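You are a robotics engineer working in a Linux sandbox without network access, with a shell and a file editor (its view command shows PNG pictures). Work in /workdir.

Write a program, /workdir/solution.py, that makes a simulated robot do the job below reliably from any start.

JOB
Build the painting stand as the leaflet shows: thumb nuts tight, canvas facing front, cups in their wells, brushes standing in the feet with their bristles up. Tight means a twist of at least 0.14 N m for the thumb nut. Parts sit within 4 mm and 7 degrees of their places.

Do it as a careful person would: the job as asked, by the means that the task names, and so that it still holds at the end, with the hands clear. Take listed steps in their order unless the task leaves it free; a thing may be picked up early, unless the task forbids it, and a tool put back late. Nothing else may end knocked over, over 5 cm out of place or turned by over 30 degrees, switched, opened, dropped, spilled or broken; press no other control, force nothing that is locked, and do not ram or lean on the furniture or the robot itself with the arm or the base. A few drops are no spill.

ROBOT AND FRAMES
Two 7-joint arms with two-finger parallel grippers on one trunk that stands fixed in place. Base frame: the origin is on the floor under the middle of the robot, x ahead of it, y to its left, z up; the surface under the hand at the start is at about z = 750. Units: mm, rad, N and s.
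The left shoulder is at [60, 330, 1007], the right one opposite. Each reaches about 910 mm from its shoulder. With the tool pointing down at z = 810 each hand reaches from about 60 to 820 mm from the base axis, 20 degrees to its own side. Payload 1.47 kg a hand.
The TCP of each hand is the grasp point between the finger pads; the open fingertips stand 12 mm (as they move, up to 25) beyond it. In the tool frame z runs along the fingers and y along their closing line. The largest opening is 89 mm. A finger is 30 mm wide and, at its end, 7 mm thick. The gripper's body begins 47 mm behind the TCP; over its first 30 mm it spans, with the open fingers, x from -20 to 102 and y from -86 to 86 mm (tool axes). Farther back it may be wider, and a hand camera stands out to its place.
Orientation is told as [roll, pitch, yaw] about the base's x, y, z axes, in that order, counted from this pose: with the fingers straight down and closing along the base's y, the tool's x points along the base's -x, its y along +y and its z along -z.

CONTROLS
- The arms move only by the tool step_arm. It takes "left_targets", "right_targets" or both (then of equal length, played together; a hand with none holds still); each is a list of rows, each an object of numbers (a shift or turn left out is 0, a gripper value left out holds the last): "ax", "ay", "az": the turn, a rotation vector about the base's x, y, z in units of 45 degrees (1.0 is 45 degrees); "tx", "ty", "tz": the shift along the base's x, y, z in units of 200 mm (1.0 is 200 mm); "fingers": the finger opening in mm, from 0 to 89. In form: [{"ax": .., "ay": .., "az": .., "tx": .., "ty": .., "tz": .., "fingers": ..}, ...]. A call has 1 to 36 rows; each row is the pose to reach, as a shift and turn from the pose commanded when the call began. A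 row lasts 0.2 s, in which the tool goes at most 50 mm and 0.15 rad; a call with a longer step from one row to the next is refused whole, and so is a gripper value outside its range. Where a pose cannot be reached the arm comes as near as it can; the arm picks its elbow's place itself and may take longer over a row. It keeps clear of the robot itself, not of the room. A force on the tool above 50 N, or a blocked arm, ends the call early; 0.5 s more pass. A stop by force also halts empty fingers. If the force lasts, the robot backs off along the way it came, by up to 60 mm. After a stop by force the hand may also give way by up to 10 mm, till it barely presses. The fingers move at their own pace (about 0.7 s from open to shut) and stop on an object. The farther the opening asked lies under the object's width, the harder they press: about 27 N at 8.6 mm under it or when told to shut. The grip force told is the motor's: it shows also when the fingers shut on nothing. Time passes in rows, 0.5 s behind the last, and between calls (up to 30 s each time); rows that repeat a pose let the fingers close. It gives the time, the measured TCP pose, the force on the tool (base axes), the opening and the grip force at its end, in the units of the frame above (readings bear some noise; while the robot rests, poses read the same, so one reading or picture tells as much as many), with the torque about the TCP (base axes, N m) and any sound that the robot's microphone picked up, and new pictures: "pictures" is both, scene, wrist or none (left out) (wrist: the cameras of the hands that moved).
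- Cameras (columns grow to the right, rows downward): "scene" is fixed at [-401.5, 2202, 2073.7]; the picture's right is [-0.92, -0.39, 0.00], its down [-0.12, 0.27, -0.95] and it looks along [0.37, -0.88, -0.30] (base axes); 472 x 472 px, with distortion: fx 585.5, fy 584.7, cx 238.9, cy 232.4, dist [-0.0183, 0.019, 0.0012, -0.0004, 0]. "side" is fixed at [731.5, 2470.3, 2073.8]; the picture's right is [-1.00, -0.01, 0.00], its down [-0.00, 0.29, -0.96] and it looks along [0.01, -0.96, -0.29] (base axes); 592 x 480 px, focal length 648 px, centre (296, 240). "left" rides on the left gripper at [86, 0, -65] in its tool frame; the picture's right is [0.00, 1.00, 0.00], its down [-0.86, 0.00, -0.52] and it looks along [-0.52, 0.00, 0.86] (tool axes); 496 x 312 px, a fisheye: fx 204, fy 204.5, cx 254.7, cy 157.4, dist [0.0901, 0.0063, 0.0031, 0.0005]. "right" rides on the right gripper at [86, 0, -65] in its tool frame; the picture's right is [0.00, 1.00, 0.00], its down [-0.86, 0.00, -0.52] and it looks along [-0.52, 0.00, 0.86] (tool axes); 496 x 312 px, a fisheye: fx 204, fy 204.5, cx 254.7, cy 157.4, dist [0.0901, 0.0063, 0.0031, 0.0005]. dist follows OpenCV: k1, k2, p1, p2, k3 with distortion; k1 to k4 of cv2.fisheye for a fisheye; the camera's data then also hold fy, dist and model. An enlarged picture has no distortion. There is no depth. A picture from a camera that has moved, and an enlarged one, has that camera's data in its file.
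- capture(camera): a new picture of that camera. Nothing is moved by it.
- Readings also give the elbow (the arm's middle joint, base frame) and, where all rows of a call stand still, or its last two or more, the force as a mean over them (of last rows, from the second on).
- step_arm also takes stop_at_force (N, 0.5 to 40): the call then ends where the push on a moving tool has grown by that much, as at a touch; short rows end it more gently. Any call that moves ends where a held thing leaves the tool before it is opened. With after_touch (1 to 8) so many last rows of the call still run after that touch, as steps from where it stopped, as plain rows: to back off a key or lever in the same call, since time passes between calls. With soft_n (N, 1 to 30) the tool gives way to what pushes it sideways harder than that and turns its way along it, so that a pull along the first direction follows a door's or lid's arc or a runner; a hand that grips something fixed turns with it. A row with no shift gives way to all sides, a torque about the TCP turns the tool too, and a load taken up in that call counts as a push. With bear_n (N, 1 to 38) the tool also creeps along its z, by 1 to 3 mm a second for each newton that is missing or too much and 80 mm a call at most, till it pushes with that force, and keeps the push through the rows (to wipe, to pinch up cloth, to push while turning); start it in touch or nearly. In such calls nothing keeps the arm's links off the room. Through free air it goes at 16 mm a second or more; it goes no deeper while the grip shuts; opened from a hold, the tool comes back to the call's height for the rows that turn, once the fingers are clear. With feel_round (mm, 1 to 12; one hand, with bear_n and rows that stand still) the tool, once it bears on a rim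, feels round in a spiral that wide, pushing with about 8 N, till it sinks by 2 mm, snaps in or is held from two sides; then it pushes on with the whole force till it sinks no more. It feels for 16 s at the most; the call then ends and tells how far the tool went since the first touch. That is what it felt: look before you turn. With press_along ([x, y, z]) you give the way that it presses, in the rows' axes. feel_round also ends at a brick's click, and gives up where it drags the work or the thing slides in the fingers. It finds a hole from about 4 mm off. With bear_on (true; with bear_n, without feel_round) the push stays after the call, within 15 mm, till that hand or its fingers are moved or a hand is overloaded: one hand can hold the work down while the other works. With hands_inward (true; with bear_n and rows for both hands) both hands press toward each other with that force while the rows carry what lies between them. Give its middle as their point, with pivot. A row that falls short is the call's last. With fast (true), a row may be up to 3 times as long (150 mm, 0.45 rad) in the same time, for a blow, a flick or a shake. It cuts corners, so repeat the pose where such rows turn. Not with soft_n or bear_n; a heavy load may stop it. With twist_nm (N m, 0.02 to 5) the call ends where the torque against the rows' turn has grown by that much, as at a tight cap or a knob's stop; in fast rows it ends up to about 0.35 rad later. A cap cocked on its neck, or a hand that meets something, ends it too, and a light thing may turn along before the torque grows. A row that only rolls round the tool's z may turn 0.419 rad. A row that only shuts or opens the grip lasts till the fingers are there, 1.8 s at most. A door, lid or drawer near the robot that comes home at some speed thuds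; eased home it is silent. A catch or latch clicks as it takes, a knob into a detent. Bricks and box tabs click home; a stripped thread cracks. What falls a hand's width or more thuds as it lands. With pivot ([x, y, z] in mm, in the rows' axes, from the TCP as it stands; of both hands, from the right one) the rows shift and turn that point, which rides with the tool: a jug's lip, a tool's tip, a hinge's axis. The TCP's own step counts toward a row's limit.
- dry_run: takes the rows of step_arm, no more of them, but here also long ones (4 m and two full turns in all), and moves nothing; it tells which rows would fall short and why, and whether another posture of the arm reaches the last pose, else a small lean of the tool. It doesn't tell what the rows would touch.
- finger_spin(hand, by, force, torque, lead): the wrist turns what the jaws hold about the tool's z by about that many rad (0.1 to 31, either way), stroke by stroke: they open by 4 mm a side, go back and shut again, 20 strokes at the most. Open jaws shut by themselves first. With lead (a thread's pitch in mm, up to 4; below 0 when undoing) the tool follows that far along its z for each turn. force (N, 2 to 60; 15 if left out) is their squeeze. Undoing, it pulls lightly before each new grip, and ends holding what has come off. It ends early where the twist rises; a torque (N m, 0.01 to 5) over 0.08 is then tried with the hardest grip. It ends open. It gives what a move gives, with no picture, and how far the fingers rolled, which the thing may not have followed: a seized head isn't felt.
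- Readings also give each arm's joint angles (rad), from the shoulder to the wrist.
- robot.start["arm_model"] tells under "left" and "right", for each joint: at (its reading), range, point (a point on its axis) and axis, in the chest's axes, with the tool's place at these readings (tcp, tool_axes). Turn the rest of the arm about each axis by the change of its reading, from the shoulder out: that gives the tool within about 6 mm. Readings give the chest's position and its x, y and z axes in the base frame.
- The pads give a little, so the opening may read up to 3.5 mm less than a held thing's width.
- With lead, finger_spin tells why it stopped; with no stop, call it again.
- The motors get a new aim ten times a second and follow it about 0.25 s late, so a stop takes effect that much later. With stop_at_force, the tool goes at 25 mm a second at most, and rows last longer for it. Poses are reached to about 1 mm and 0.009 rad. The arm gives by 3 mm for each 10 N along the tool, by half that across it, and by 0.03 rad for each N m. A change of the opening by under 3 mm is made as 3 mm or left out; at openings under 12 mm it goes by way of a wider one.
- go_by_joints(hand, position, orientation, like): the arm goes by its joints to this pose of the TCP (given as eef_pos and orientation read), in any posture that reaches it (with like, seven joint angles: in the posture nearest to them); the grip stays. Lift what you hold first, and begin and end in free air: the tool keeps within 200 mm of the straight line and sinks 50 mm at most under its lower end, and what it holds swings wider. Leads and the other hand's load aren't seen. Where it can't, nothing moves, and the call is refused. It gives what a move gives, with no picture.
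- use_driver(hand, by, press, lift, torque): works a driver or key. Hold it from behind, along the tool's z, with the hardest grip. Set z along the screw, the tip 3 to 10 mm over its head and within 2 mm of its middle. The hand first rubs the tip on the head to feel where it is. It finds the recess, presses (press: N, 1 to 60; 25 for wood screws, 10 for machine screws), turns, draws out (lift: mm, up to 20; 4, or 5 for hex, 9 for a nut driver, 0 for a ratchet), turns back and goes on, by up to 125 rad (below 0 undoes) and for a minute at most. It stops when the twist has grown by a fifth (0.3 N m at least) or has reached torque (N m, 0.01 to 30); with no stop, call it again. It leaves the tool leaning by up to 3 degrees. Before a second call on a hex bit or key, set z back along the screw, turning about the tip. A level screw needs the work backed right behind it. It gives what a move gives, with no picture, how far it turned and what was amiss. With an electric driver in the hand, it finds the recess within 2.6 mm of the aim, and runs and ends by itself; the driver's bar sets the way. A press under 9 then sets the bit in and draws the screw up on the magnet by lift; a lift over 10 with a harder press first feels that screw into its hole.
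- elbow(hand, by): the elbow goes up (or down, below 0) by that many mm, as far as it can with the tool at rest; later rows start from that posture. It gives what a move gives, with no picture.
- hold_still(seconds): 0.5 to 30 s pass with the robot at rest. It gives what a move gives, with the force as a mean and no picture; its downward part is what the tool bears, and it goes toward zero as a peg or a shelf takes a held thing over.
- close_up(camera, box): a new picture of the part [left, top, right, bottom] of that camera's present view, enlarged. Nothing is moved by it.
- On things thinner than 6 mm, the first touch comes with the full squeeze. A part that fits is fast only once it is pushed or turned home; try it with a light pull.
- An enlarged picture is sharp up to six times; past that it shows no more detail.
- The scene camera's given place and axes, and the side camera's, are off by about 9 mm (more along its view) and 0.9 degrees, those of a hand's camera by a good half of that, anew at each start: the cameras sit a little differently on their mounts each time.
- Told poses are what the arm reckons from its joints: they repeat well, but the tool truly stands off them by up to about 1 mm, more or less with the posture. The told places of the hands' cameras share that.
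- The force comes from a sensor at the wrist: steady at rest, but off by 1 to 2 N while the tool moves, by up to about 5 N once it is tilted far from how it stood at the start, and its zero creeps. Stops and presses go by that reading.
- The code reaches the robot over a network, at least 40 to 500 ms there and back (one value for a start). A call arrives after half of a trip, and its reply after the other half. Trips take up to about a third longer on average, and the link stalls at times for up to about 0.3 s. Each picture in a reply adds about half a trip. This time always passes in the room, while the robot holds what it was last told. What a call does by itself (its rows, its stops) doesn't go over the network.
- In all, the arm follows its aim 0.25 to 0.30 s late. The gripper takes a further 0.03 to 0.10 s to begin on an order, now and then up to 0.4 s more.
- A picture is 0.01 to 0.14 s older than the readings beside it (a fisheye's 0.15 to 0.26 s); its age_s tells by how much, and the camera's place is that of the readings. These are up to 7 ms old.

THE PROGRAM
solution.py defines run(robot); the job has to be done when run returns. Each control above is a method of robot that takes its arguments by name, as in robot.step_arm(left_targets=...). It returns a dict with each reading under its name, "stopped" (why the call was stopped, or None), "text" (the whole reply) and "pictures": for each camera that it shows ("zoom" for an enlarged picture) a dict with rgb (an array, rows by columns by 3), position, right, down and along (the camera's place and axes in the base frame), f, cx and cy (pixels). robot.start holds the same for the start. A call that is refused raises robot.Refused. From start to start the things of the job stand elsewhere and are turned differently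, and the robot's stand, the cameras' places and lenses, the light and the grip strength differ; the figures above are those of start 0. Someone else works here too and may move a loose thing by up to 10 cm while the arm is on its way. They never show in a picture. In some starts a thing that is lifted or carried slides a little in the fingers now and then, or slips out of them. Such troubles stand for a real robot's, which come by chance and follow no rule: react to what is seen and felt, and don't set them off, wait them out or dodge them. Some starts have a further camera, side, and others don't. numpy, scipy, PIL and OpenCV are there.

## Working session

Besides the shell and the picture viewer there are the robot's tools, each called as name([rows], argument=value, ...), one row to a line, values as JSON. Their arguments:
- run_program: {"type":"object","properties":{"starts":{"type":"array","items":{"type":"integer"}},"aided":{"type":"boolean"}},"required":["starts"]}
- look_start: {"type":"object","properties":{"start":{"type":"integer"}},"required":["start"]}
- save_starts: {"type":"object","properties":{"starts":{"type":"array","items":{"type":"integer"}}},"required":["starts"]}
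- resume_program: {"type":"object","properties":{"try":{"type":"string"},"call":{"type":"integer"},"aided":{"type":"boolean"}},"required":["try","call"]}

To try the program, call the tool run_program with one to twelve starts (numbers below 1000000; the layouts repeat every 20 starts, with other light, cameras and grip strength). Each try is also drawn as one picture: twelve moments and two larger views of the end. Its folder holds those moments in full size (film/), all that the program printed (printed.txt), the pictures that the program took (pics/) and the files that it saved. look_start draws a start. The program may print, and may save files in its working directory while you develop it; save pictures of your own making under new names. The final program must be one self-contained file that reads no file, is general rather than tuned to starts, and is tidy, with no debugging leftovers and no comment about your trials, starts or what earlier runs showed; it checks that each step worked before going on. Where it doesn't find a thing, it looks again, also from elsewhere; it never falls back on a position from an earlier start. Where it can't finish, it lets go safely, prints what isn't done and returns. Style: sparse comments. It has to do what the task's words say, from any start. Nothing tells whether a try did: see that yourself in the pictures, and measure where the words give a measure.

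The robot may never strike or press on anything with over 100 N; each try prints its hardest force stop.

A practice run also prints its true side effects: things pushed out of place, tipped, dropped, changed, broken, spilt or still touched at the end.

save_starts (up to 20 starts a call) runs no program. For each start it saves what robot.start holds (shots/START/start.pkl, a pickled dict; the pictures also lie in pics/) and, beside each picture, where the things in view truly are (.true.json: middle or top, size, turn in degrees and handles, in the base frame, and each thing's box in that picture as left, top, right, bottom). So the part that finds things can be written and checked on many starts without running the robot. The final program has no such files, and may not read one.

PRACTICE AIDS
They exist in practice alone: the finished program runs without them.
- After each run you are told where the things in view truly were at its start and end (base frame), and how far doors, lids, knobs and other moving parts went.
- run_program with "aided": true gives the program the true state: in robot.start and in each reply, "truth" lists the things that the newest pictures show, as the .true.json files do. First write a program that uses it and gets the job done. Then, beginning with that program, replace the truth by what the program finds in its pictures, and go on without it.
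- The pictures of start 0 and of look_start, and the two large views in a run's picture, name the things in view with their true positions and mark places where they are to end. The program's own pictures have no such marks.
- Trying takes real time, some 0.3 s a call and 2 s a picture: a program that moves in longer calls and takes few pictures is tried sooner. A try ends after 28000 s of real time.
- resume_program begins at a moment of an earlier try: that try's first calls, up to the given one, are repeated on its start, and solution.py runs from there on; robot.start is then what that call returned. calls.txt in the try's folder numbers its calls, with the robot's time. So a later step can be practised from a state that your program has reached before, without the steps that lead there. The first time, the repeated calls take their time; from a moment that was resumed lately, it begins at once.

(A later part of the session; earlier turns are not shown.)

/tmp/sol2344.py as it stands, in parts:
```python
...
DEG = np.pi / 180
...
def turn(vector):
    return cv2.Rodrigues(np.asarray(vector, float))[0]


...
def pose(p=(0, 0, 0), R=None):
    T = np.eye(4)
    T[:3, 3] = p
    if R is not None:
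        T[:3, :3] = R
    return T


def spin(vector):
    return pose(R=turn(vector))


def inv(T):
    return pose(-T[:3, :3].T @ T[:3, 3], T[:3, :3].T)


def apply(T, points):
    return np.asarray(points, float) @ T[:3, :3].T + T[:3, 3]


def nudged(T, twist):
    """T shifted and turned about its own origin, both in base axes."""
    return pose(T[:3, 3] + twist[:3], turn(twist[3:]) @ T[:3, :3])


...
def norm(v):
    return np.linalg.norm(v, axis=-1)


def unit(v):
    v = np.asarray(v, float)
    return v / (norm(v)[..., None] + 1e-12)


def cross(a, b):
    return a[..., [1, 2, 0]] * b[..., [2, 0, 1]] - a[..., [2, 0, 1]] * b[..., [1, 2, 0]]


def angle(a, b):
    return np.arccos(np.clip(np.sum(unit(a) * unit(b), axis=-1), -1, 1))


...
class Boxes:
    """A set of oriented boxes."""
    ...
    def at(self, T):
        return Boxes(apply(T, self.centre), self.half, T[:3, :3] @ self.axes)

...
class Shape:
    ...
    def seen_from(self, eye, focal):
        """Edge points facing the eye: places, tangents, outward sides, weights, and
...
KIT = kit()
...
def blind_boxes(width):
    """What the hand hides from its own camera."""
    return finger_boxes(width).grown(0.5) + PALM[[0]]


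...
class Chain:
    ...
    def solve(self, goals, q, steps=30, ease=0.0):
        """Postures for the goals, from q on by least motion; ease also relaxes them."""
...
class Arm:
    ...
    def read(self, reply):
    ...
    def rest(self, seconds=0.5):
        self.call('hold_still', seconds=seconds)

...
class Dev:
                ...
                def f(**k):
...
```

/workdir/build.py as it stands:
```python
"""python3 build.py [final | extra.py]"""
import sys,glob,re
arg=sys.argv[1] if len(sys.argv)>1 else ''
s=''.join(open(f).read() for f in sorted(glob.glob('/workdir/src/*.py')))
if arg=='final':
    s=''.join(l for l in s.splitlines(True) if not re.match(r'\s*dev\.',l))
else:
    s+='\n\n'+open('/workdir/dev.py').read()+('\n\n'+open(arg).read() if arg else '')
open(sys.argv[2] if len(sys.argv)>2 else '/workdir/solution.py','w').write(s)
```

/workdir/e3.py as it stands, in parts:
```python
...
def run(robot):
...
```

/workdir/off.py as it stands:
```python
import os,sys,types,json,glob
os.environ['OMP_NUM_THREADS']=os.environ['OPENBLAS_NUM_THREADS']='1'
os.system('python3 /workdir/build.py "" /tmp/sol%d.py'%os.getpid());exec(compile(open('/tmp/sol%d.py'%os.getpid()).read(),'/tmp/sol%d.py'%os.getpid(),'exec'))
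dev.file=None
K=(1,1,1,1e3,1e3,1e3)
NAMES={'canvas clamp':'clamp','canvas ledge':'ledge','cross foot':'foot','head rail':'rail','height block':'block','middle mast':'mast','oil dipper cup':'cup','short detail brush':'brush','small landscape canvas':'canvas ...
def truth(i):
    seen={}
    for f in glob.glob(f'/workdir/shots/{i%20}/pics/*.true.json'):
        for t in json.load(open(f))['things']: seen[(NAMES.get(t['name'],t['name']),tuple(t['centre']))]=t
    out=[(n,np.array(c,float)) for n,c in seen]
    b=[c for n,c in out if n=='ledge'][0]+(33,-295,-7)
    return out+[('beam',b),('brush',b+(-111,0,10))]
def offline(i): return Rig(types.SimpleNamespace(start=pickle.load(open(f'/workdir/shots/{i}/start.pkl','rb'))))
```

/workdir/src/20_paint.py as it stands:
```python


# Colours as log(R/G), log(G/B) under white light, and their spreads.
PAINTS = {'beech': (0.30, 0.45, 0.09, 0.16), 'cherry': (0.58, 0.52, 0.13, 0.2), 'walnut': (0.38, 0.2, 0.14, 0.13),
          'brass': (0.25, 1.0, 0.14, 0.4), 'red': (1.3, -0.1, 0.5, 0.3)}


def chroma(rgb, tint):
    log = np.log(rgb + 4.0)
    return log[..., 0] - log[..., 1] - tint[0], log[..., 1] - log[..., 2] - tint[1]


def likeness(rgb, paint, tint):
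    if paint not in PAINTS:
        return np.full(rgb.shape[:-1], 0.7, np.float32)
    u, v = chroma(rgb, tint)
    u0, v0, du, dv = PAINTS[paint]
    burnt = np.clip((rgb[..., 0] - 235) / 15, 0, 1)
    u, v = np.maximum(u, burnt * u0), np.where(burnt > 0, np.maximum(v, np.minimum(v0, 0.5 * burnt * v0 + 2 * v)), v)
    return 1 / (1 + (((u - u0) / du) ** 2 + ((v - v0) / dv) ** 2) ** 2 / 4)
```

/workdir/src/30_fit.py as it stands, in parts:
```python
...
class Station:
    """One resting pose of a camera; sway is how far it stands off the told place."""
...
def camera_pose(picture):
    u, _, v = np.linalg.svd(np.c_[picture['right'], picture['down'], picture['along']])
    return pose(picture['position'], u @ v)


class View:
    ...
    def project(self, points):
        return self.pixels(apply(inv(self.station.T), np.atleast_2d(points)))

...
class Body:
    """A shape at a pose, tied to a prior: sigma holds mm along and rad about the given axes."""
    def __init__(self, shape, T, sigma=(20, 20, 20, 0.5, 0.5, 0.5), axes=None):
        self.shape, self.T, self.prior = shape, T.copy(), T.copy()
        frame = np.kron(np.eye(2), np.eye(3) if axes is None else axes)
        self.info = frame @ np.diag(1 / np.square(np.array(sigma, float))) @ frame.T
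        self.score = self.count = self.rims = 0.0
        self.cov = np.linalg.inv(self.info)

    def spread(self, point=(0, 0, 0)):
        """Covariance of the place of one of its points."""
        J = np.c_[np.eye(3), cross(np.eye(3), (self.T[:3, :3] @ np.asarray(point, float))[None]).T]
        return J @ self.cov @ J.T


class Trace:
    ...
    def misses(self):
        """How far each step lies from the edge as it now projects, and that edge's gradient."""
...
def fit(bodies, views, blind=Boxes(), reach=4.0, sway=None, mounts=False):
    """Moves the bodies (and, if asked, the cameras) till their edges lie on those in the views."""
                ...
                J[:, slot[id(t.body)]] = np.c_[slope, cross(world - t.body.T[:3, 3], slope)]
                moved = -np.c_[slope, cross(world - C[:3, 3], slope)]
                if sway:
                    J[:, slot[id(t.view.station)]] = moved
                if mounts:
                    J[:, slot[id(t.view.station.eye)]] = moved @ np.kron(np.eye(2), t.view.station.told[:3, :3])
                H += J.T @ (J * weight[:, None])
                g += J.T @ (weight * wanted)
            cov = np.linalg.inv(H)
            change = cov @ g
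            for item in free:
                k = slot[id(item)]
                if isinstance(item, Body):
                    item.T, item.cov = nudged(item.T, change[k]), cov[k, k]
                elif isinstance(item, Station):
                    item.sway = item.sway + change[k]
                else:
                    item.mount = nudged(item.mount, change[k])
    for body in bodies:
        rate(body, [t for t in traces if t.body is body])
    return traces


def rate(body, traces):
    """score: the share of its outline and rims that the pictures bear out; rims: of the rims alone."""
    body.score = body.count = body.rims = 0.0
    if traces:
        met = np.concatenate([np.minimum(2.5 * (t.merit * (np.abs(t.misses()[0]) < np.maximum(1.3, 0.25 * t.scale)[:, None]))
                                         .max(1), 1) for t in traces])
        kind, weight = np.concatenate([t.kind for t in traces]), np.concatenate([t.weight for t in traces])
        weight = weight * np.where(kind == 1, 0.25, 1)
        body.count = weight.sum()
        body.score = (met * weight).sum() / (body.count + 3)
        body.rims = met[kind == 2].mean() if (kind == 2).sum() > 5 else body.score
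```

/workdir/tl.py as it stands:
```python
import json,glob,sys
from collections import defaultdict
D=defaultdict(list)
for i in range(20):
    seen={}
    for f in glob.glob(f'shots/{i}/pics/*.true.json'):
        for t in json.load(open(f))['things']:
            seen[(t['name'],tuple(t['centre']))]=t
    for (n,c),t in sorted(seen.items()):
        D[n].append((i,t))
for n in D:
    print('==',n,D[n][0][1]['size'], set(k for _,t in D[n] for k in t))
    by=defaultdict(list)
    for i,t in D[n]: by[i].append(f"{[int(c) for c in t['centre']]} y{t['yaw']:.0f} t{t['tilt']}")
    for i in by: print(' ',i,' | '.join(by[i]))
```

View /workdir/start0/pics/000_side.png

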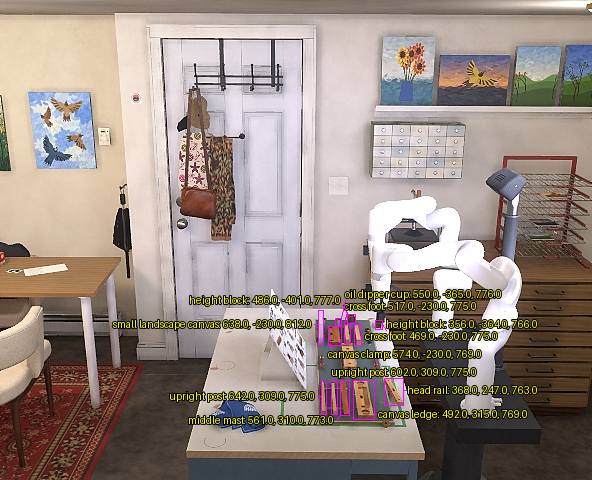

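```bash
cd /workdir && cat mont.py rect.py; python3 tl.py 2>/dev/null | sed -n 80,260p
```

```text
import pickle,sys,glob,numpy as np,cv2,re
from PIL import Image
def mont(ims,cols,out,flip=False,sc=1.0):
    h=max(i.shape[0] for i in ims);w=max(i.shape[1] for i in ims)
    rows=(len(ims)+cols-1)//cols
    M=np.zeros((rows*h,cols*w,3),np.uint8)
    for k,i in enumerate(ims):
        if flip:i=i[::-1,::-1]
        M[k//cols*h:k//cols*h+i.shape[0],k%cols*w:k%cols*w+i.shape[1]]=i
    if sc!=1: M=cv2.resize(M,None,fx=sc,fy=sc,interpolation=cv2.INTER_AREA if sc<1 else cv2.INTER_CUBIC)
    Image.fromarray(M).save(out)
def nat(s): return [int(t) if t.isdigit() else t for t in re.split(r'(\d+)',s)]
def load(f): return pickle.load(open(f,'rb'))['rgb'] if f.endswith('pkl') else np.array(Image.open(f).convert('RGB'))
if __name__=='__main__':
    out,cols,flip,sc=sys.argv[1],int(sys.argv[2]),int(sys.argv[3]),float(sys.argv[4])
    fs=[f for a in sys.argv[5:] for f in sorted(glob.glob(a),key=nat)]
    mont([load(f) for f in fs],cols,out,flip,sc)
from explib import *
def rect(c,O,U,V,ur,vr,s=3,grid=20):
    us=np.arange(ur[0],ur[1],1/s);vs=np.arange(vr[0],vr[1],1/s)
    uu,vv=np.meshgrid(us,vs)
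    P=np.array(O)+uu.reshape(-1,1)*np.array(U)+vv.reshape(-1,1)*np.array(V)
    uv=proj(c,P).astype(np.float32).reshape(len(vs),len(us),2)
    im=cv2.remap(np.ascontiguousarray(c['rgb']),uv[...,0],uv[...,1],cv2.INTER_CUBIC)
    if grid:
        o=im.copy()
        for g in range(int(np.ceil(ur[0]/grid))*grid,int(ur[1]),grid):
            x=int((g-ur[0])*s);cv2.line(o,(x,0),(x,im.shape[0]),(0,255,0),1);cv2.putText(im,str(g),(x+1,10),0,0.35,(255,0,0));cv2.putText(o,str(g),(x+1,10),0,0.35,(255,0,0))
        for g in range(int(np.ceil(vr[0]/grid))*grid,int(vr[1]),grid):
            y=int((g-vr[0])*s);cv2.line(o,(0,y),(im.shape[1],y),(0,255,0),1);cv2.putText(im,str(g),(0,y-1),0,0.35,(255,0,0));cv2.putText(o,str(g),(0,y-1),0,0.35,(255,0,0))
        im=cv2.addWeighted(im,0.65,o,0.35,0)
    return im
  15 [382, 249, 766] y-117 t12
  16 [520, 235, 768] y-90 t0
  17 [420, 185, 768] y-90 t0
  18 [282, 223, 763] y-90 t46
  19 [312, 199, 756] y-90 t0
== height block [32.0, 32.0, 30.0] {'box', 'name', 'centre', 'size', 'foot_top_z', 'yaw', 'tilt'}
  0 [356, -364, 766] y-101 t90 | [486, -401, 777] y12 t0
  1 [367, -392, 770] y22 t24 | [488, -402, 777] y21 t0
  2 [414, -324, 765] y52 t0 | [531, -383, 777] y-75 t0
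  3 [355, -345, 765] y-126 t0 | [417, -349, 777] y-21 t0
  4 [345, -444, 777] y-179 t0 | [395, -499, 777] y-125 t0
  5 [494, -505, 777] y-149 t0 | [590, -386, 777] y174 t0
  6 [264, -271, 765] y49 t0 | [297, -405, 777] y74 t0
  7 [307, -430, 765] y-60 t0 | [432, -439, 777] y36 t0
  8 [369, -482, 765] y80 t0 | [485, -470, 777] y-90 t0
  9 [499, -286, 777] y-127 t0 | [577, -273, 777] y12 t0
  10 [361, -420, 765] y75 t0 | [474, -462, 777] y-17 t0
  11 [270, -214, 770] y91 t22 | [400, -345, 777] y21 t0
  12 [352, -402, 766] y68 t90 | [684, -331, 765] y105 t0
  13 [370, -289, 765] y14 t0 | [453, -377, 777] y-38 t0
  14 [356, -349, 765] y-85 t0 | [363, -457, 765] y-122 t0
  15 [379, -355, 773] y-54 t26 | [485, -310, 777] y-157 t0
  16 [472, -393, 771] y7 t27 | [585, -420, 777] y-90 t0
  17 [364, -456, 765] y127 t0 | [453, -486, 777] y30 t0
  18 [295, -390, 777] y-141 t0 | [368, -351, 777] y99 t0
  19 [316, -359, 770] y-17 t23 | [625, -440, 772] y123 t22
== middle mast [20.0, 8.0, 240.0] {'box', 'name', 'centre', 'size', 'foot_top_z', 'yaw', 'tilt'}
  0 [561, 310, 773] y0 t90
  1 [561, 260, 773] y0 t90
  2 [611, 310, 773] y0 t90
  3 [561, 360, 773] y0 t90
  4 [511, 210, 773] y0 t90
  5 [561, 210, 773] y0 t90
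  6 [461, 310, 773] y0 t90
  7 [511, 260, 773] y0 t90
  8 [561, 210, 773] y0 t90
  9 [661, 410, 773] y0 t90
  10 [561, 210, 773] y0 t90
  11 [461, 360, 773] y0 t90
  12 [561, 260, 773] y0 t90
  13 [561, 310, 773] y0 t90
  14 [561, 260, 773] y0 t90
  15 [561, 360, 773] y0 t90
  16 [661, 260, 773] y0 t90
  17 [561, 210, 773] y0 t90
  18 [461, 310, 773] y0 t90
  19 [511, 210, 773] y0 t90
== oil dipper cup [30.0, 30.0, 28.0] {'box', 'name', 'centre', 'size', 'foot_top_z', 'yaw', 'tilt'}
  0 [550, -365, 776] y-90 t0 | [620, -365, 776] y-90 t0
  1 [550, -399, 776] y130 t0 | [605, -404, 776] y49 t0
  2 [613, -345, 776] y79 t0 | [670, -365, 776] y-90 t0
  3 [550, -315, 776] y-90 t0 | [620, -315, 776] y-90 t0
  4 [500, -465, 776] y-90 t0 | [570, -465, 776] y-90 t0
  5 [550, -465, 776] y-90 t0 | [636, -452, 776] y88 t0
  6 [450, -365, 776] y-90 t0 | [520, -365, 776] y-90 t0
  7 [500, -415, 776] y-90 t0 | [570, -415, 776] y-90 t0
  8 [550, -465, 776] y-90 t0 | [605, -450, 776] y-179 t0
  9 [650, -265, 776] y-90 t0 | [720, -265, 776] y-90 t0
  10 [550, -465, 776] y-90 t0 | [620, -465, 776] y-90 t0
  11 [450, -315, 776] y-90 t0 | [507, -327, 776] y-56 t0
  12 [550, -415, 776] y-90 t0 | [620, -415, 776] y-90 t0
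  13 [550, -365, 776] y-90 t0 | [620, -365, 776] y-90 t0
  14 [550, -415, 776] y-90 t0 | [620, -415, 776] y-90 t0
  15 [550, -315, 776] y-90 t0 | [620, -315, 776] y-90 t0
  16 [637, -435, 776] y-125 t0 | [720, -415, 776] y-90 t0
  17 [550, -465, 776] y-90 t0 | [637, -447, 776] y138 t0
  18 [450, -365, 776] y-90 t0 | [520, -365, 776] y-90 t0
  19 [500, -465, 776] y-90 t0 | [570, -465, 776] y-90 t0
== short detail brush [7.0, 7.0, 130.0] {'box', 'name', 'centre', 'size', 'foot_top_z', 'yaw', 'tilt'}
  0 [638, 20, 772] y180 t90
  1 [638, -30, 772] y180 t90
  2 [688, 20, 772] y180 t90
  3 [638, 70, 772] y180 t90
  4 [588, -80, 772] y180 t90
  5 [638, -80, 772] y180 t90
  6 [538, 20, 772] y180 t90
  7 [588, -30, 772] y180 t90
  8 [638, -80, 772] y180 t90
  9 [738, 120, 772] y180 t90
  10 [638, -80, 772] y180 t90
  11 [538, 70, 772] y180 t90
  12 [638, -30, 772] y180 t90
  13 [638, 20, 772] y180 t90
  14 [638, -30, 772] y180 t90
  15 [638, 70, 772] y180 t90
  16 [738, -30, 772] y180 t90
  17 [638, -80, 772] y180 t90
  18 [538, 20, 772] y180 t90
  19 [588, -80, 772] y180 t90
== small landscape canvas [150.0, 16.0, 100.0] {'box', 'name', 'centre', 'size', 'foot_top_z', 'yaw', 'tilt'}
  0 [638, -230, 812] y-90 t0
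  1 [638, -280, 812] y-90 t0
  2 [688, -230, 812] y-90 t0
  3 [638, -180, 812] y-90 t0
  4 [588, -330, 812] y-90 t0
  5 [638, -330, 812] y-90 t0
  6 [538, -230, 812] y-90 t0
  7 [588, -280, 812] y-90 t0
  8 [638, -330, 812] y-90 t0
  9 [738, -130, 812] y-90 t0
  10 [638, -330, 812] y-90 t0
  11 [538, -180, 812] y-90 t0
  12 [638, -280, 812] y-90 t0
  13 [638, -230, 812] y-90 t0
  14 [638, -280, 812] y-90 t0
  15 [638, -180, 812] y-90 t0
  16 [738, -280, 812] y-90 t0
  17 [638, -330, 812] y-90 t0
  18 [538, -230, 812] y-90 t0
  19 [588, -330, 812] y-90 t0
== thick washer [20.0, 20.0, 4.0] {'box', 'name', 'centre', 'size', 'foot_top_z', 'yaw', 'tilt'}
  0 [420, -210, 771] y-90 t0 | [420, -155, 771] y-90 t0
  1 [420, -260, 771] y-90 t0 | [420, -205, 771] y-90 t0
  2 [470, -210, 771] y-90 t0 | [470, -155, 771] y-90 t0
  3 [420, -160, 771] y-90 t0 | [420, -105, 771] y-90 t0
  4 [370, -310, 771] y-90 t0 | [370, -255, 771] y-90 t0
  5 [420, -310, 771] y-90 t0 | [420, -255, 771] y-90 t0
  6 [320, -210, 771] y-90 t0 | [320, -155, 771] y-90 t0
  7 [370, -260, 771] y-90 t0 | [370, -205, 771] y-90 t0
  8 [420, -310, 771] y-90 t0 | [420, -255, 771] y-90 t0
  9 [520, -110, 771] y-90 t0 | [520, -55, 771] y-90 t0
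  10 [420, -310, 771] y-90 t0 | [420, -255, 771] y-90 t0
  11 [320, -160, 771] y-90 t0 | [320, -105, 771] y-90 t0
  12 [420, -260, 771] y-90 t0 | [420, -205, 771] y-90 t0
  13 [420, -210, 771] y-90 t0 | [420, -155, 771] y-90 t0
  14 [420, -260, 771] y-90 t0 | [420, -205, 771] y-90 t0
  15 [420, -160, 771] y-90 t0 | [420, -105, 771] y-90 t0
  16 [520, -260, 771] y-90 t0 | [520, -205, 771] y-90 t0
  17 [420, -310, 771] y-90 t0 | [420, -255, 771] y-90 t0
  18 [320, -210, 771] y-90 t0 | [320, -155, 771] y-90 t0
  19 [370, -310, 771] y-90 t0 | [370, -255, 771] y-90 t0
== upright post [12.0, 12.0, 222.0] {'box', 'name', 'centre', 'size', 'foot_top_z', 'yaw', 'tilt'}
  0 [602, 309, 775] y-99 t90 | [642, 309, 775] y-99 t90
  1 [602, 259, 775] y-86 t90 | [642, 259, 775] y-86 t90
  2 [652, 309, 775] y-90 t90 | [692, 309, 775] y-90 t90
  3 [602, 359, 775] y-101 t90 | [642, 359, 775] y-101 t90
  4 [552, 209, 775] y-78 t90 | [592, 209, 775] y-78 t90
  5 [602, 209, 775] y-107 t90 | [642, 209, 775] y-107 t90
  6 [502, 309, 775] y-86 t90 | [542, 309, 775] y-86 t90
  7 [552, 259, 775] y-93 t90 | [592, 259, 775] y-93 t90
  8 [602, 209, 775] y-86 t90 | [642, 209, 775] y-86 t90
  9 [702, 409, 775] y-85 t90 | [742, 409, 775] y-85 t90
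  10 [602, 209, 775] y-95 t90 | [642, 209, 775] y-95 t90
  11 [502, 359, 775] y-89 t90 | [542, 359, 775] y-89 t90
  12 [602, 259, 775] y-88 t90 | [642, 259, 775] y-88 t90
  13 [602, 309, 775] y-88 t90 | [642, 309, 775] y-88 t90
  14 [602, 259, 775] y-93 t90 | [642, 259, 775] y-93 t90
  15 [602, 359, 775] y-85 t90 | [642, 359, 775] y-85 t90
  16 [702, 259, 775] y-87 t90 | [742, 259, 775] y-87 t90
  17 [602, 209, 775] y-90 t90 | [642, 209, 775] y-90 t90
  18 [502, 309, 775] y-92 t90 | [542, 309, 775] y-92 t90
  19 [552, 209, 775] y-106 t90 | [592, 209, 775] y-106 t90
```

View /workdir/v/all0.png

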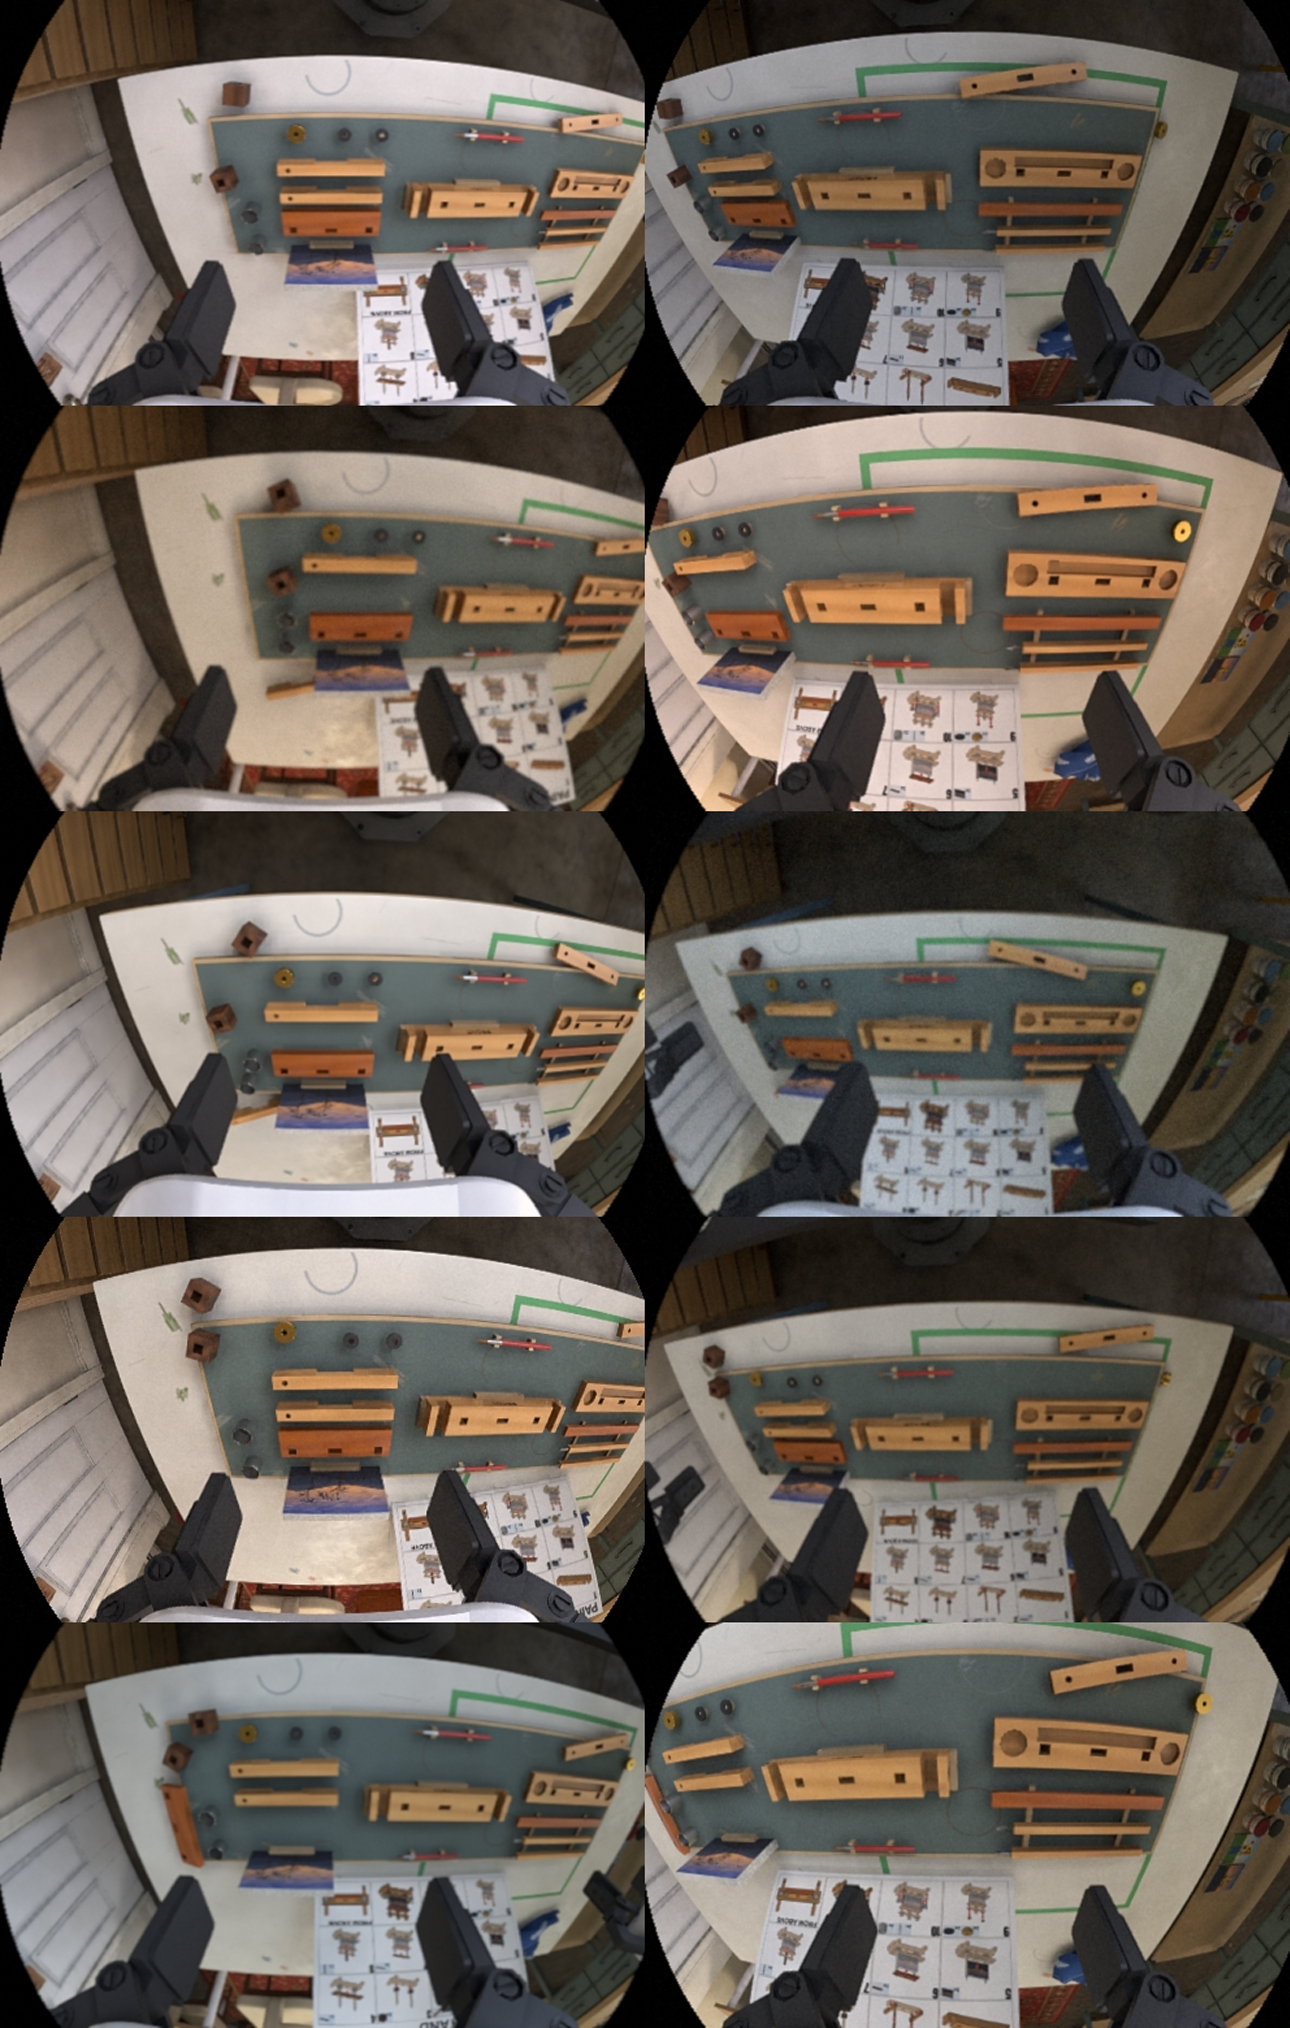

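```bash
cd /workdir && cat > src/35_find.py <<'EOF'


# ---------------------------------------------------------------- finding parts in pictures

CELL = 2.0
SURE, LIKELY = 0.8, 0.55


def up_to(axis):
    """A turn that brings this axis of a part to the top."""
    return spin(np.pi * X) if axis[2] < -0.9 else spin(unit(cross(axis, Z)) * angle(axis, Z))


class Chart:
    """The views of one station laid flat on a level plane: colours, and how the edges run."""

    def __init__(self, views, level, low, high):
        self.station, self.level, self.low = views[0].station, level, np.asarray(low, float)
        x, y = np.meshgrid(*[np.arange(a, b, CELL) for a, b in zip(low, high)], indexing='ij')
        points = np.c_[x.ravel(), y.ravel(), np.full(x.size, level)]
        layers, depth = np.zeros(x.shape + (5,), np.float32), np.zeros(x.shape)
        for view in views:
            uv = view.project(points)
            blur = 0.4 * CELL * view.f[0] / (self.station.T[2, 3] - level)
            rgb = cv2.remap(cv2.GaussianBlur(view.rgb.astype(np.float32), (0, 0), blur),
                            uv.reshape(*x.shape, 2).astype(np.float32), None, cv2.INTER_LINEAR)
            log = np.log(rgb + 30)
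            log = 2 * log - log.mean(2, keepdims=True)
            gx, gy = cv2.Sobel(log, -1, 0, 1) / 4, cv2.Sobel(log, -1, 1, 0) / 4
            xx, yy, xy = (gx * gx).mean(2), (gy * gy).mean(2), (gx * gy).mean(2)
            inside = cv2.distanceTransform(view.inside(uv).reshape(x.shape).astype(np.uint8), cv2.DIST_C, 3)
            better = inside > np.maximum(depth, 1)
            layers[better] = np.dstack([rgb, np.dstack([xx - yy, 2 * xy]) / (xx + yy + 0.15 ** 2)[..., None]])[better]
            depth[better] = inside[better]
        self.rgb, self.edges = layers[..., :3], cv2.GaussianBlur(layers[..., 3:], (0, 0), 0.7)

    def suggest(self, kind, rest, most=5):
        """Rough poses at which the part, lying with that axis up, would match, each with its merit."""
        R = up_to(rest)
        corners = apply(R, kind.solid.corners())
        top, length = corners[:, 2].max(), norm(corners[:, :2]).max()
        P, tangent, out, weight, sort = kind.seen_from(3000 * rest + 1e-3, 6000)
        P, tangent = (apply(R, v) @ (1, 1j, 0) for v in (P, tangent))
        normal = 1j * tangent * np.sign((apply(R, out) @ (1, -1j, 0) * 1j * tangent).real)
        weight = weight * np.where(sort == 0, 1, 0.4)
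        weight, painted = weight / weight.sum(), (sort == 0) / max((sort == 0).sum(), 1)
        eye = self.station.T[:3, 3]
        z = self.level - 16 - corners[:, 2].min()
        scale = (eye[2] - self.level) / (eye[2] - z - top)
        half = int(scale * (length + 6) / CELL) + 1
        layers = np.dstack([self.edges, likeness(self.rgb, kind.paint, self.station.eye.tint)]).astype(np.float32)
        layers = cv2.copyMakeBorder(layers, half, half, half, half, cv2.BORDER_CONSTANT)
        upright = kind.round and abs(rest[2]) > 0.9
        yaws = np.linspace(0, np.pi, 1 if upright else int(np.pi * length / 6) + 3, endpoint=False)
        best, best_yaw = np.full(self.rgb.shape[:2], -9.0), np.zeros(self.rgb.shape[:2])
        for yaw in yaws:
            spun = np.exp(1j * yaw)
            cells = [(scale * (P + d * normal) * spun / CELL).round() for d in (0, -3, 4)]
            rows, columns = (int(max(np.abs(f(c)).max() for c in cells)) for f in (np.real, np.imag))
            pattern = np.zeros((2 * rows + 1, 2 * columns + 1, 3), np.float32)
            double = (normal * spun) ** 2 * weight
            for cell, layer, amount in ((0, 0, double.real), (0, 1, double.imag), (1, 2, 0.4 * painted), (2, 2, -0.2 * painted)):
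                np.add.at(pattern[..., layer], (cells[cell].real.astype(int) + rows, cells[cell].imag.astype(int) + columns), amount)
            merit = cv2.matchTemplate(layers[half - rows:len(layers) - half + rows, half - columns:layers.shape[1] - half + columns],
                                      pattern, cv2.TM_CCORR)
            best_yaw[merit > best] = yaw
            best = np.maximum(best, merit)
        peaks = np.argwhere(best >= cv2.dilate(best, np.ones((13, 13))))
        found = []
        for i, j in peaks[np.argsort(-best[tuple(peaks.T)])[:most]]:
            xy = eye[:2] + (self.low + CELL * np.array([i, j]) - eye[:2]) / scale
            found.append((best[i, j], pose(np.r_[xy, z], turn(best_yaw[i, j] * Z)) @ R))
        return found


@functools.cache
def lookalikes(kind):
    """The turns that leave a part's rough outline as it is but not the part itself."""
    size, found = kind.high - kind.low, []
    for R in sorted(Rotation.create_group('O').as_matrix().round(), key=lambda R: -np.trace(R)):
        T = pose(R=R)
        if (np.abs(np.log(np.abs(R) @ size / size)) < 0.4).all() and not any(np.allclose(T, F @ S, atol=1e-6) for F in found for S in kind.turns):
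            found.append(T)
    return found


def showing(views, kind, T):
    corners = apply(T, np.r_[kind.solid.corners(), [np.zeros(3)]])
    return [view for view in views if view.inside(view.project(corners), -20).any()]


def settled(kind, T, views, blind, reach, sway, sigma=(12, 12, 6, 0.15, 0.15, 0.15)):
    body = Body(kind, T, sigma)
    body.traces = fit([body], showing(views, kind, T), blind, reach, sway) if showing(views, kind, T) else []
    return body


def best_pose(kind, T, views, blind, sway, thorough):
    """The pose near T that the views bear out best. Its lead tells by how much it beats other ways to lie."""
    best = settled(kind, T, views, blind, 9, sway)
    if thorough and best.score < 0.9:
        size = kind.high - kind.low
        way = unit(T[:3, np.argmax(size * norm(T[:2, :3].T))] * (1, 1, 0))
        axes = (way, cross(Z, way)) if size.max() > 60 else [turn(a * DEG * Z) @ way for a in (0, 45, 90, 135)]
        for axis, amount in itertools.product(axes, (-1, 1)):
            for tilt in (12,) if size.max() > 60 and axis is not way else (22, 45) if size.max() > 60 else (24,):
                body = settled(kind, nudged(T, np.r_[0, 0, 0, amount * tilt * DEG * axis]), views, blind, 8, sway)
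                best = max(best, body, key=lambda b: b.worth)
    rivals = [best]
    if best.score > 0.35:
        rivals += [settled(kind, best.T @ F, views, blind, 5, sway) for F in lookalikes(kind)[1:]]
    rivals.sort(key=lambda b: -b.worth)
    rivals[0].lead = rivals[0].worth - rivals[1].worth if len(rivals) > 1 else np.inf
    return rivals[0]
EOF
python3 - <<'EOF'
import re
p='/workdir/src/30_fit.py';s=open(p).read()
s=s.replace("""        self.score = self.count = self.rims = 0.0
        self.cov = np.linalg.inv(self.info)

    def spread(self, point=(0, 0, 0)):
        \"\"\"Covariance of the place of one of its points.\"\"\"
        J = np.c_[np.eye(3), cross(np.eye(3), (self.T[:3, :3] @ np.asarray(point, float))[None]).T]
        return J @ self.cov @ J.T
""","""        self.score = self.worth = self.count = 0.0
""")
s=s.replace("""            cov = np.linalg.inv(H)
            change = cov @ g
""","""            change = np.linalg.solve(H, g)
""").replace("item.T, item.cov = nudged(item.T, change[k]), cov[k, k]","item.T = nudged(item.T, change[k])")
i=s.index('def rate(')
s=s[:i]+'''def rate(body, traces):
    """score: the share of its edges that the pictures bear out; worth: by how much those outweigh the rest."""
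    body.score = body.worth = body.count = 0.0
    if traces:
        met = np.concatenate([np.minimum(2.5 * (t.merit * (np.abs(t.misses()[0]) < np.maximum(1.3, 0.25 * t.scale)[:, None]))
                                         .max(1), 1) for t in traces])
        kind, weight = np.concatenate([t.kind for t in traces]), np.concatenate([t.weight for t in traces])
        weight = weight * np.where(kind == 1, 0.25, 1)
        body.count = weight.sum()
        body.score = (met * weight).sum() / (body.count + 3)
        body.worth = ((met - 0.55) * weight).sum()
'''
open(p,'w').write(s)
p='/workdir/src/20_paint.py';s=open(p).read()
s=s.replace("'beech': (0.30, 0.45, 0.09, 0.16), 'cherry': (0.58, 0.52, 0.13, 0.2), 'walnut': (0.38, 0.2, 0.14, 0.13),","'beech': (0.30, 0.43, 0.09, 0.16), 'cherry': (0.57, 0.52, 0.14, 0.2), 'walnut': (0.38, 0.24, 0.14, 0.15),")
s=s.replace("'red': (1.3, -0.1, 0.5, 0.3)}","'red': (1.1, 0.0, 0.5, 0.3), 'steel': (0.0, 0.02, 0.15, 0.22)}")
open(p,'w').write(s)
EOF
cat > t_beam.py <<'EOF'
exec(open('/workdir/off.py').read())
import time
for i in map(int,sys.argv[1:]):
    rig=offline(i);t=time.time();b=dict(truth(i))['beam'];out=[]
    for arm in rig.arms:
        v=View(arm.lens,Station(arm.eye,camera_pose(arm.lens),blind_boxes(arm.width).at(arm.T)))
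        c=Chart([v],750+26,(250,-350),(850,350))
        for m,T in c.suggest(KIT['beam'],Z,4):
            body=settled(KIT['beam'],T,[v],Boxes(),9,None,(12,12,6,.02,.02,.1))
            out.append((round(body.worth),round(body.score,2),round(float(m),2),arm.name[0],(body.T[:3,3]-b).round().astype(int).tolist()))
    print(i,'%.1f'%(time.time()-t),*sorted(out,reverse=True)[:4])
EOF
python3 t_beam.py $(seq 0 19) | sed 's/np.float64//g'
```

```text
0 2.3 (143, (0.9), 0.69, 'l', [0, -10, -2]) (112, (0.82), 0.7, 'r', [4, -1, -2]) (91, (0.79), 0.4, 'r', [-28, 285, -14]) (90, (0.77), 0.47, 'l', [-30, 284, -13])
1 2.2 (134, (0.88), 0.59, 'l', [0, 2, 7]) (117, (0.84), 0.71, 'r', [5, -10, 0]) (77, (0.79), 0.44, 'r', [-22, 275, -15]) (68, (0.72), 0.45, 'l', [-29, 296, -9])
2 2.3 (113, (0.84), 0.49, 'l', [-7, 4, 1]) (110, (0.82), 0.61, 'r', [-2, 0, -10]) (83, (0.75), 0.34, 'l', [-29, 298, -18]) (77, (0.75), 0.44, 'r', [-22, 308, -35])
3 2.3 (122, (0.86), 0.6, 'l', [2, -4, 9]) (110, (0.82), 0.74, 'r', [-6, 0, -3]) (-26, (0.48), 0.52, 'r', [-7, 28, -1]) (-28, (0.48), 0.5, 'l', [0, -34, 12])
4 2.3 (149, (0.92), 0.62, 'r', [-1, -6, 0]) (139, (0.89), 0.7, 'l', [-2, 0, 1]) (77, (0.74), 0.72, 'l', [-37, 292, -6]) (28, (0.62), 0.51, 'r', [-39, 257, 3])
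5 2.3 (150, (0.92), 0.63, 'l', [2, -6, 3]) (129, (0.87), 0.6, 'r', [-6, 9, 0]) (89, (0.76), 0.71, 'l', [-26, 286, -10]) (-4, (0.54), 0.53, 'l', [-18, 327, -25])
6 2.4 (135, (0.88), 0.76, 'l', [8, -1, -1]) (117, (0.85), 0.75, 'r', [-1, -3, -11]) (90, (0.82), 0.47, 'r', [-39, 253, -1]) (58, (0.69), 0.49, 'l', [-24, 286, -10])
7 2.3 (141, (0.92), 0.63, 'l', [-7, -1, 11]) (112, (0.83), 0.75, 'r', [-3, -8, -7]) (44, (0.66), 0.54, 'l', [-44, 292, -2]) (-12, (0.52), 0.52, 'l', [-3, -30, 0])
8 2.2 (143, (0.92), 0.81, 'r', [7, 1, -2]) (125, (0.86), 0.6, 'l', [-6, -2, 7]) (77, (0.74), 0.61, 'l', [-43, 290, -2]) (1, (0.55), 0.56, 'r', [5, 24, 2])
9 2.3 (133, (0.88), 0.57, 'l', [0, 2, -7]) (85, (0.8), 0.53, 'r', [6, 8, -2]) (6, (0.56), 0.49, 'l', [-2, 33, -4]) (3, (0.55), 0.43, 'l', [-1, -28, -6])
10 2.3 (130, (0.89), 0.79, 'l', [1, 2, 2]) (123, (0.85), 0.58, 'r', [4, 4, 1]) (74, (0.75), 0.52, 'r', [-28, 281, -2]) (58, (0.69), 0.72, 'l', [-34, 295, -9])
11 2.1 (130, (0.87), 0.66, 'l', [3, -2, 1]) (112, (0.84), 0.73, 'r', [4, 6, 6]) (-13, (0.51), 0.47, 'l', [1, 30, 5]) (-21, (0.49), 0.49, 'l', [2, -31, 2])
12 1.9 (141, (0.89), 0.67, 'l', [-8, 2, 7]) (120, (0.84), 0.55, 'r', [5, 2, -9]) (93, (0.78), 0.51, 'l', [-37, 296, -7]) (80, (0.76), 0.38, 'r', [-31, 281, -15])
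13 1.9 (148, (0.91), 0.7, 'l', [5, -3, -7]) (126, (0.86), 0.71, 'r', [-10, -8, 2]) (86, (0.76), 0.48, 'l', [-25, 290, -21]) (84, (0.78), 0.43, 'r', [-35, 288, -19])
14 1.9 (143, (0.9), 0.72, 'l', [1, -2, 1]) (122, (0.85), 0.64, 'r', [0, 3, 3]) (77, (0.75), 0.45, 'r', [-23, 306, -20]) (75, (0.73), 0.55, 'l', [-31, 289, -7])
15 1.9 (129, (0.87), 0.68, 'r', [-4, -2, 4]) (129, (0.86), 0.61, 'l', [-5, 8, 8]) (-18, (0.5), 0.49, 'l', [-5, -21, 8]) (-23, (0.49), 0.52, 'r', [-8, 19, 12])
16 2.0 (107, (0.86), 0.53, 'l', [1, 0, -2]) (96, (0.84), 0.46, 'r', [1, 1, 5]) (72, (0.73), 0.5, 'l', [-31, 295, -12]) (43, (0.66), 0.4, 'r', [-15, 319, -26])
17 2.1 (150, (0.92), 0.64, 'l', [2, 6, -1]) (120, (0.85), 0.66, 'r', [4, -2, 1]) (98, (0.79), 0.66, 'l', [-31, 298, -16]) (82, (0.79), 0.47, 'r', [-27, 283, -13])
18 2.3 (124, (0.85), 0.73, 'l', [-7, -1, -1]) (54, (0.68), 0.48, 'l', [-38, 290, -15]) (34, (0.76), 0.26, 'r', [-9, -5, -2]) (-17, (0.5), 0.52, 'l', [-8, 31, 3])
19 2.4 (127, (0.9), 0.79, 'l', [7, 2, -7]) (112, (0.84), 0.75, 'r', [-3, -6, 8]) (74, (0.73), 0.73, 'l', [-30, 293, -14]) (-3, (0.54), 0.43, 'r', [3, 61, -6])
```

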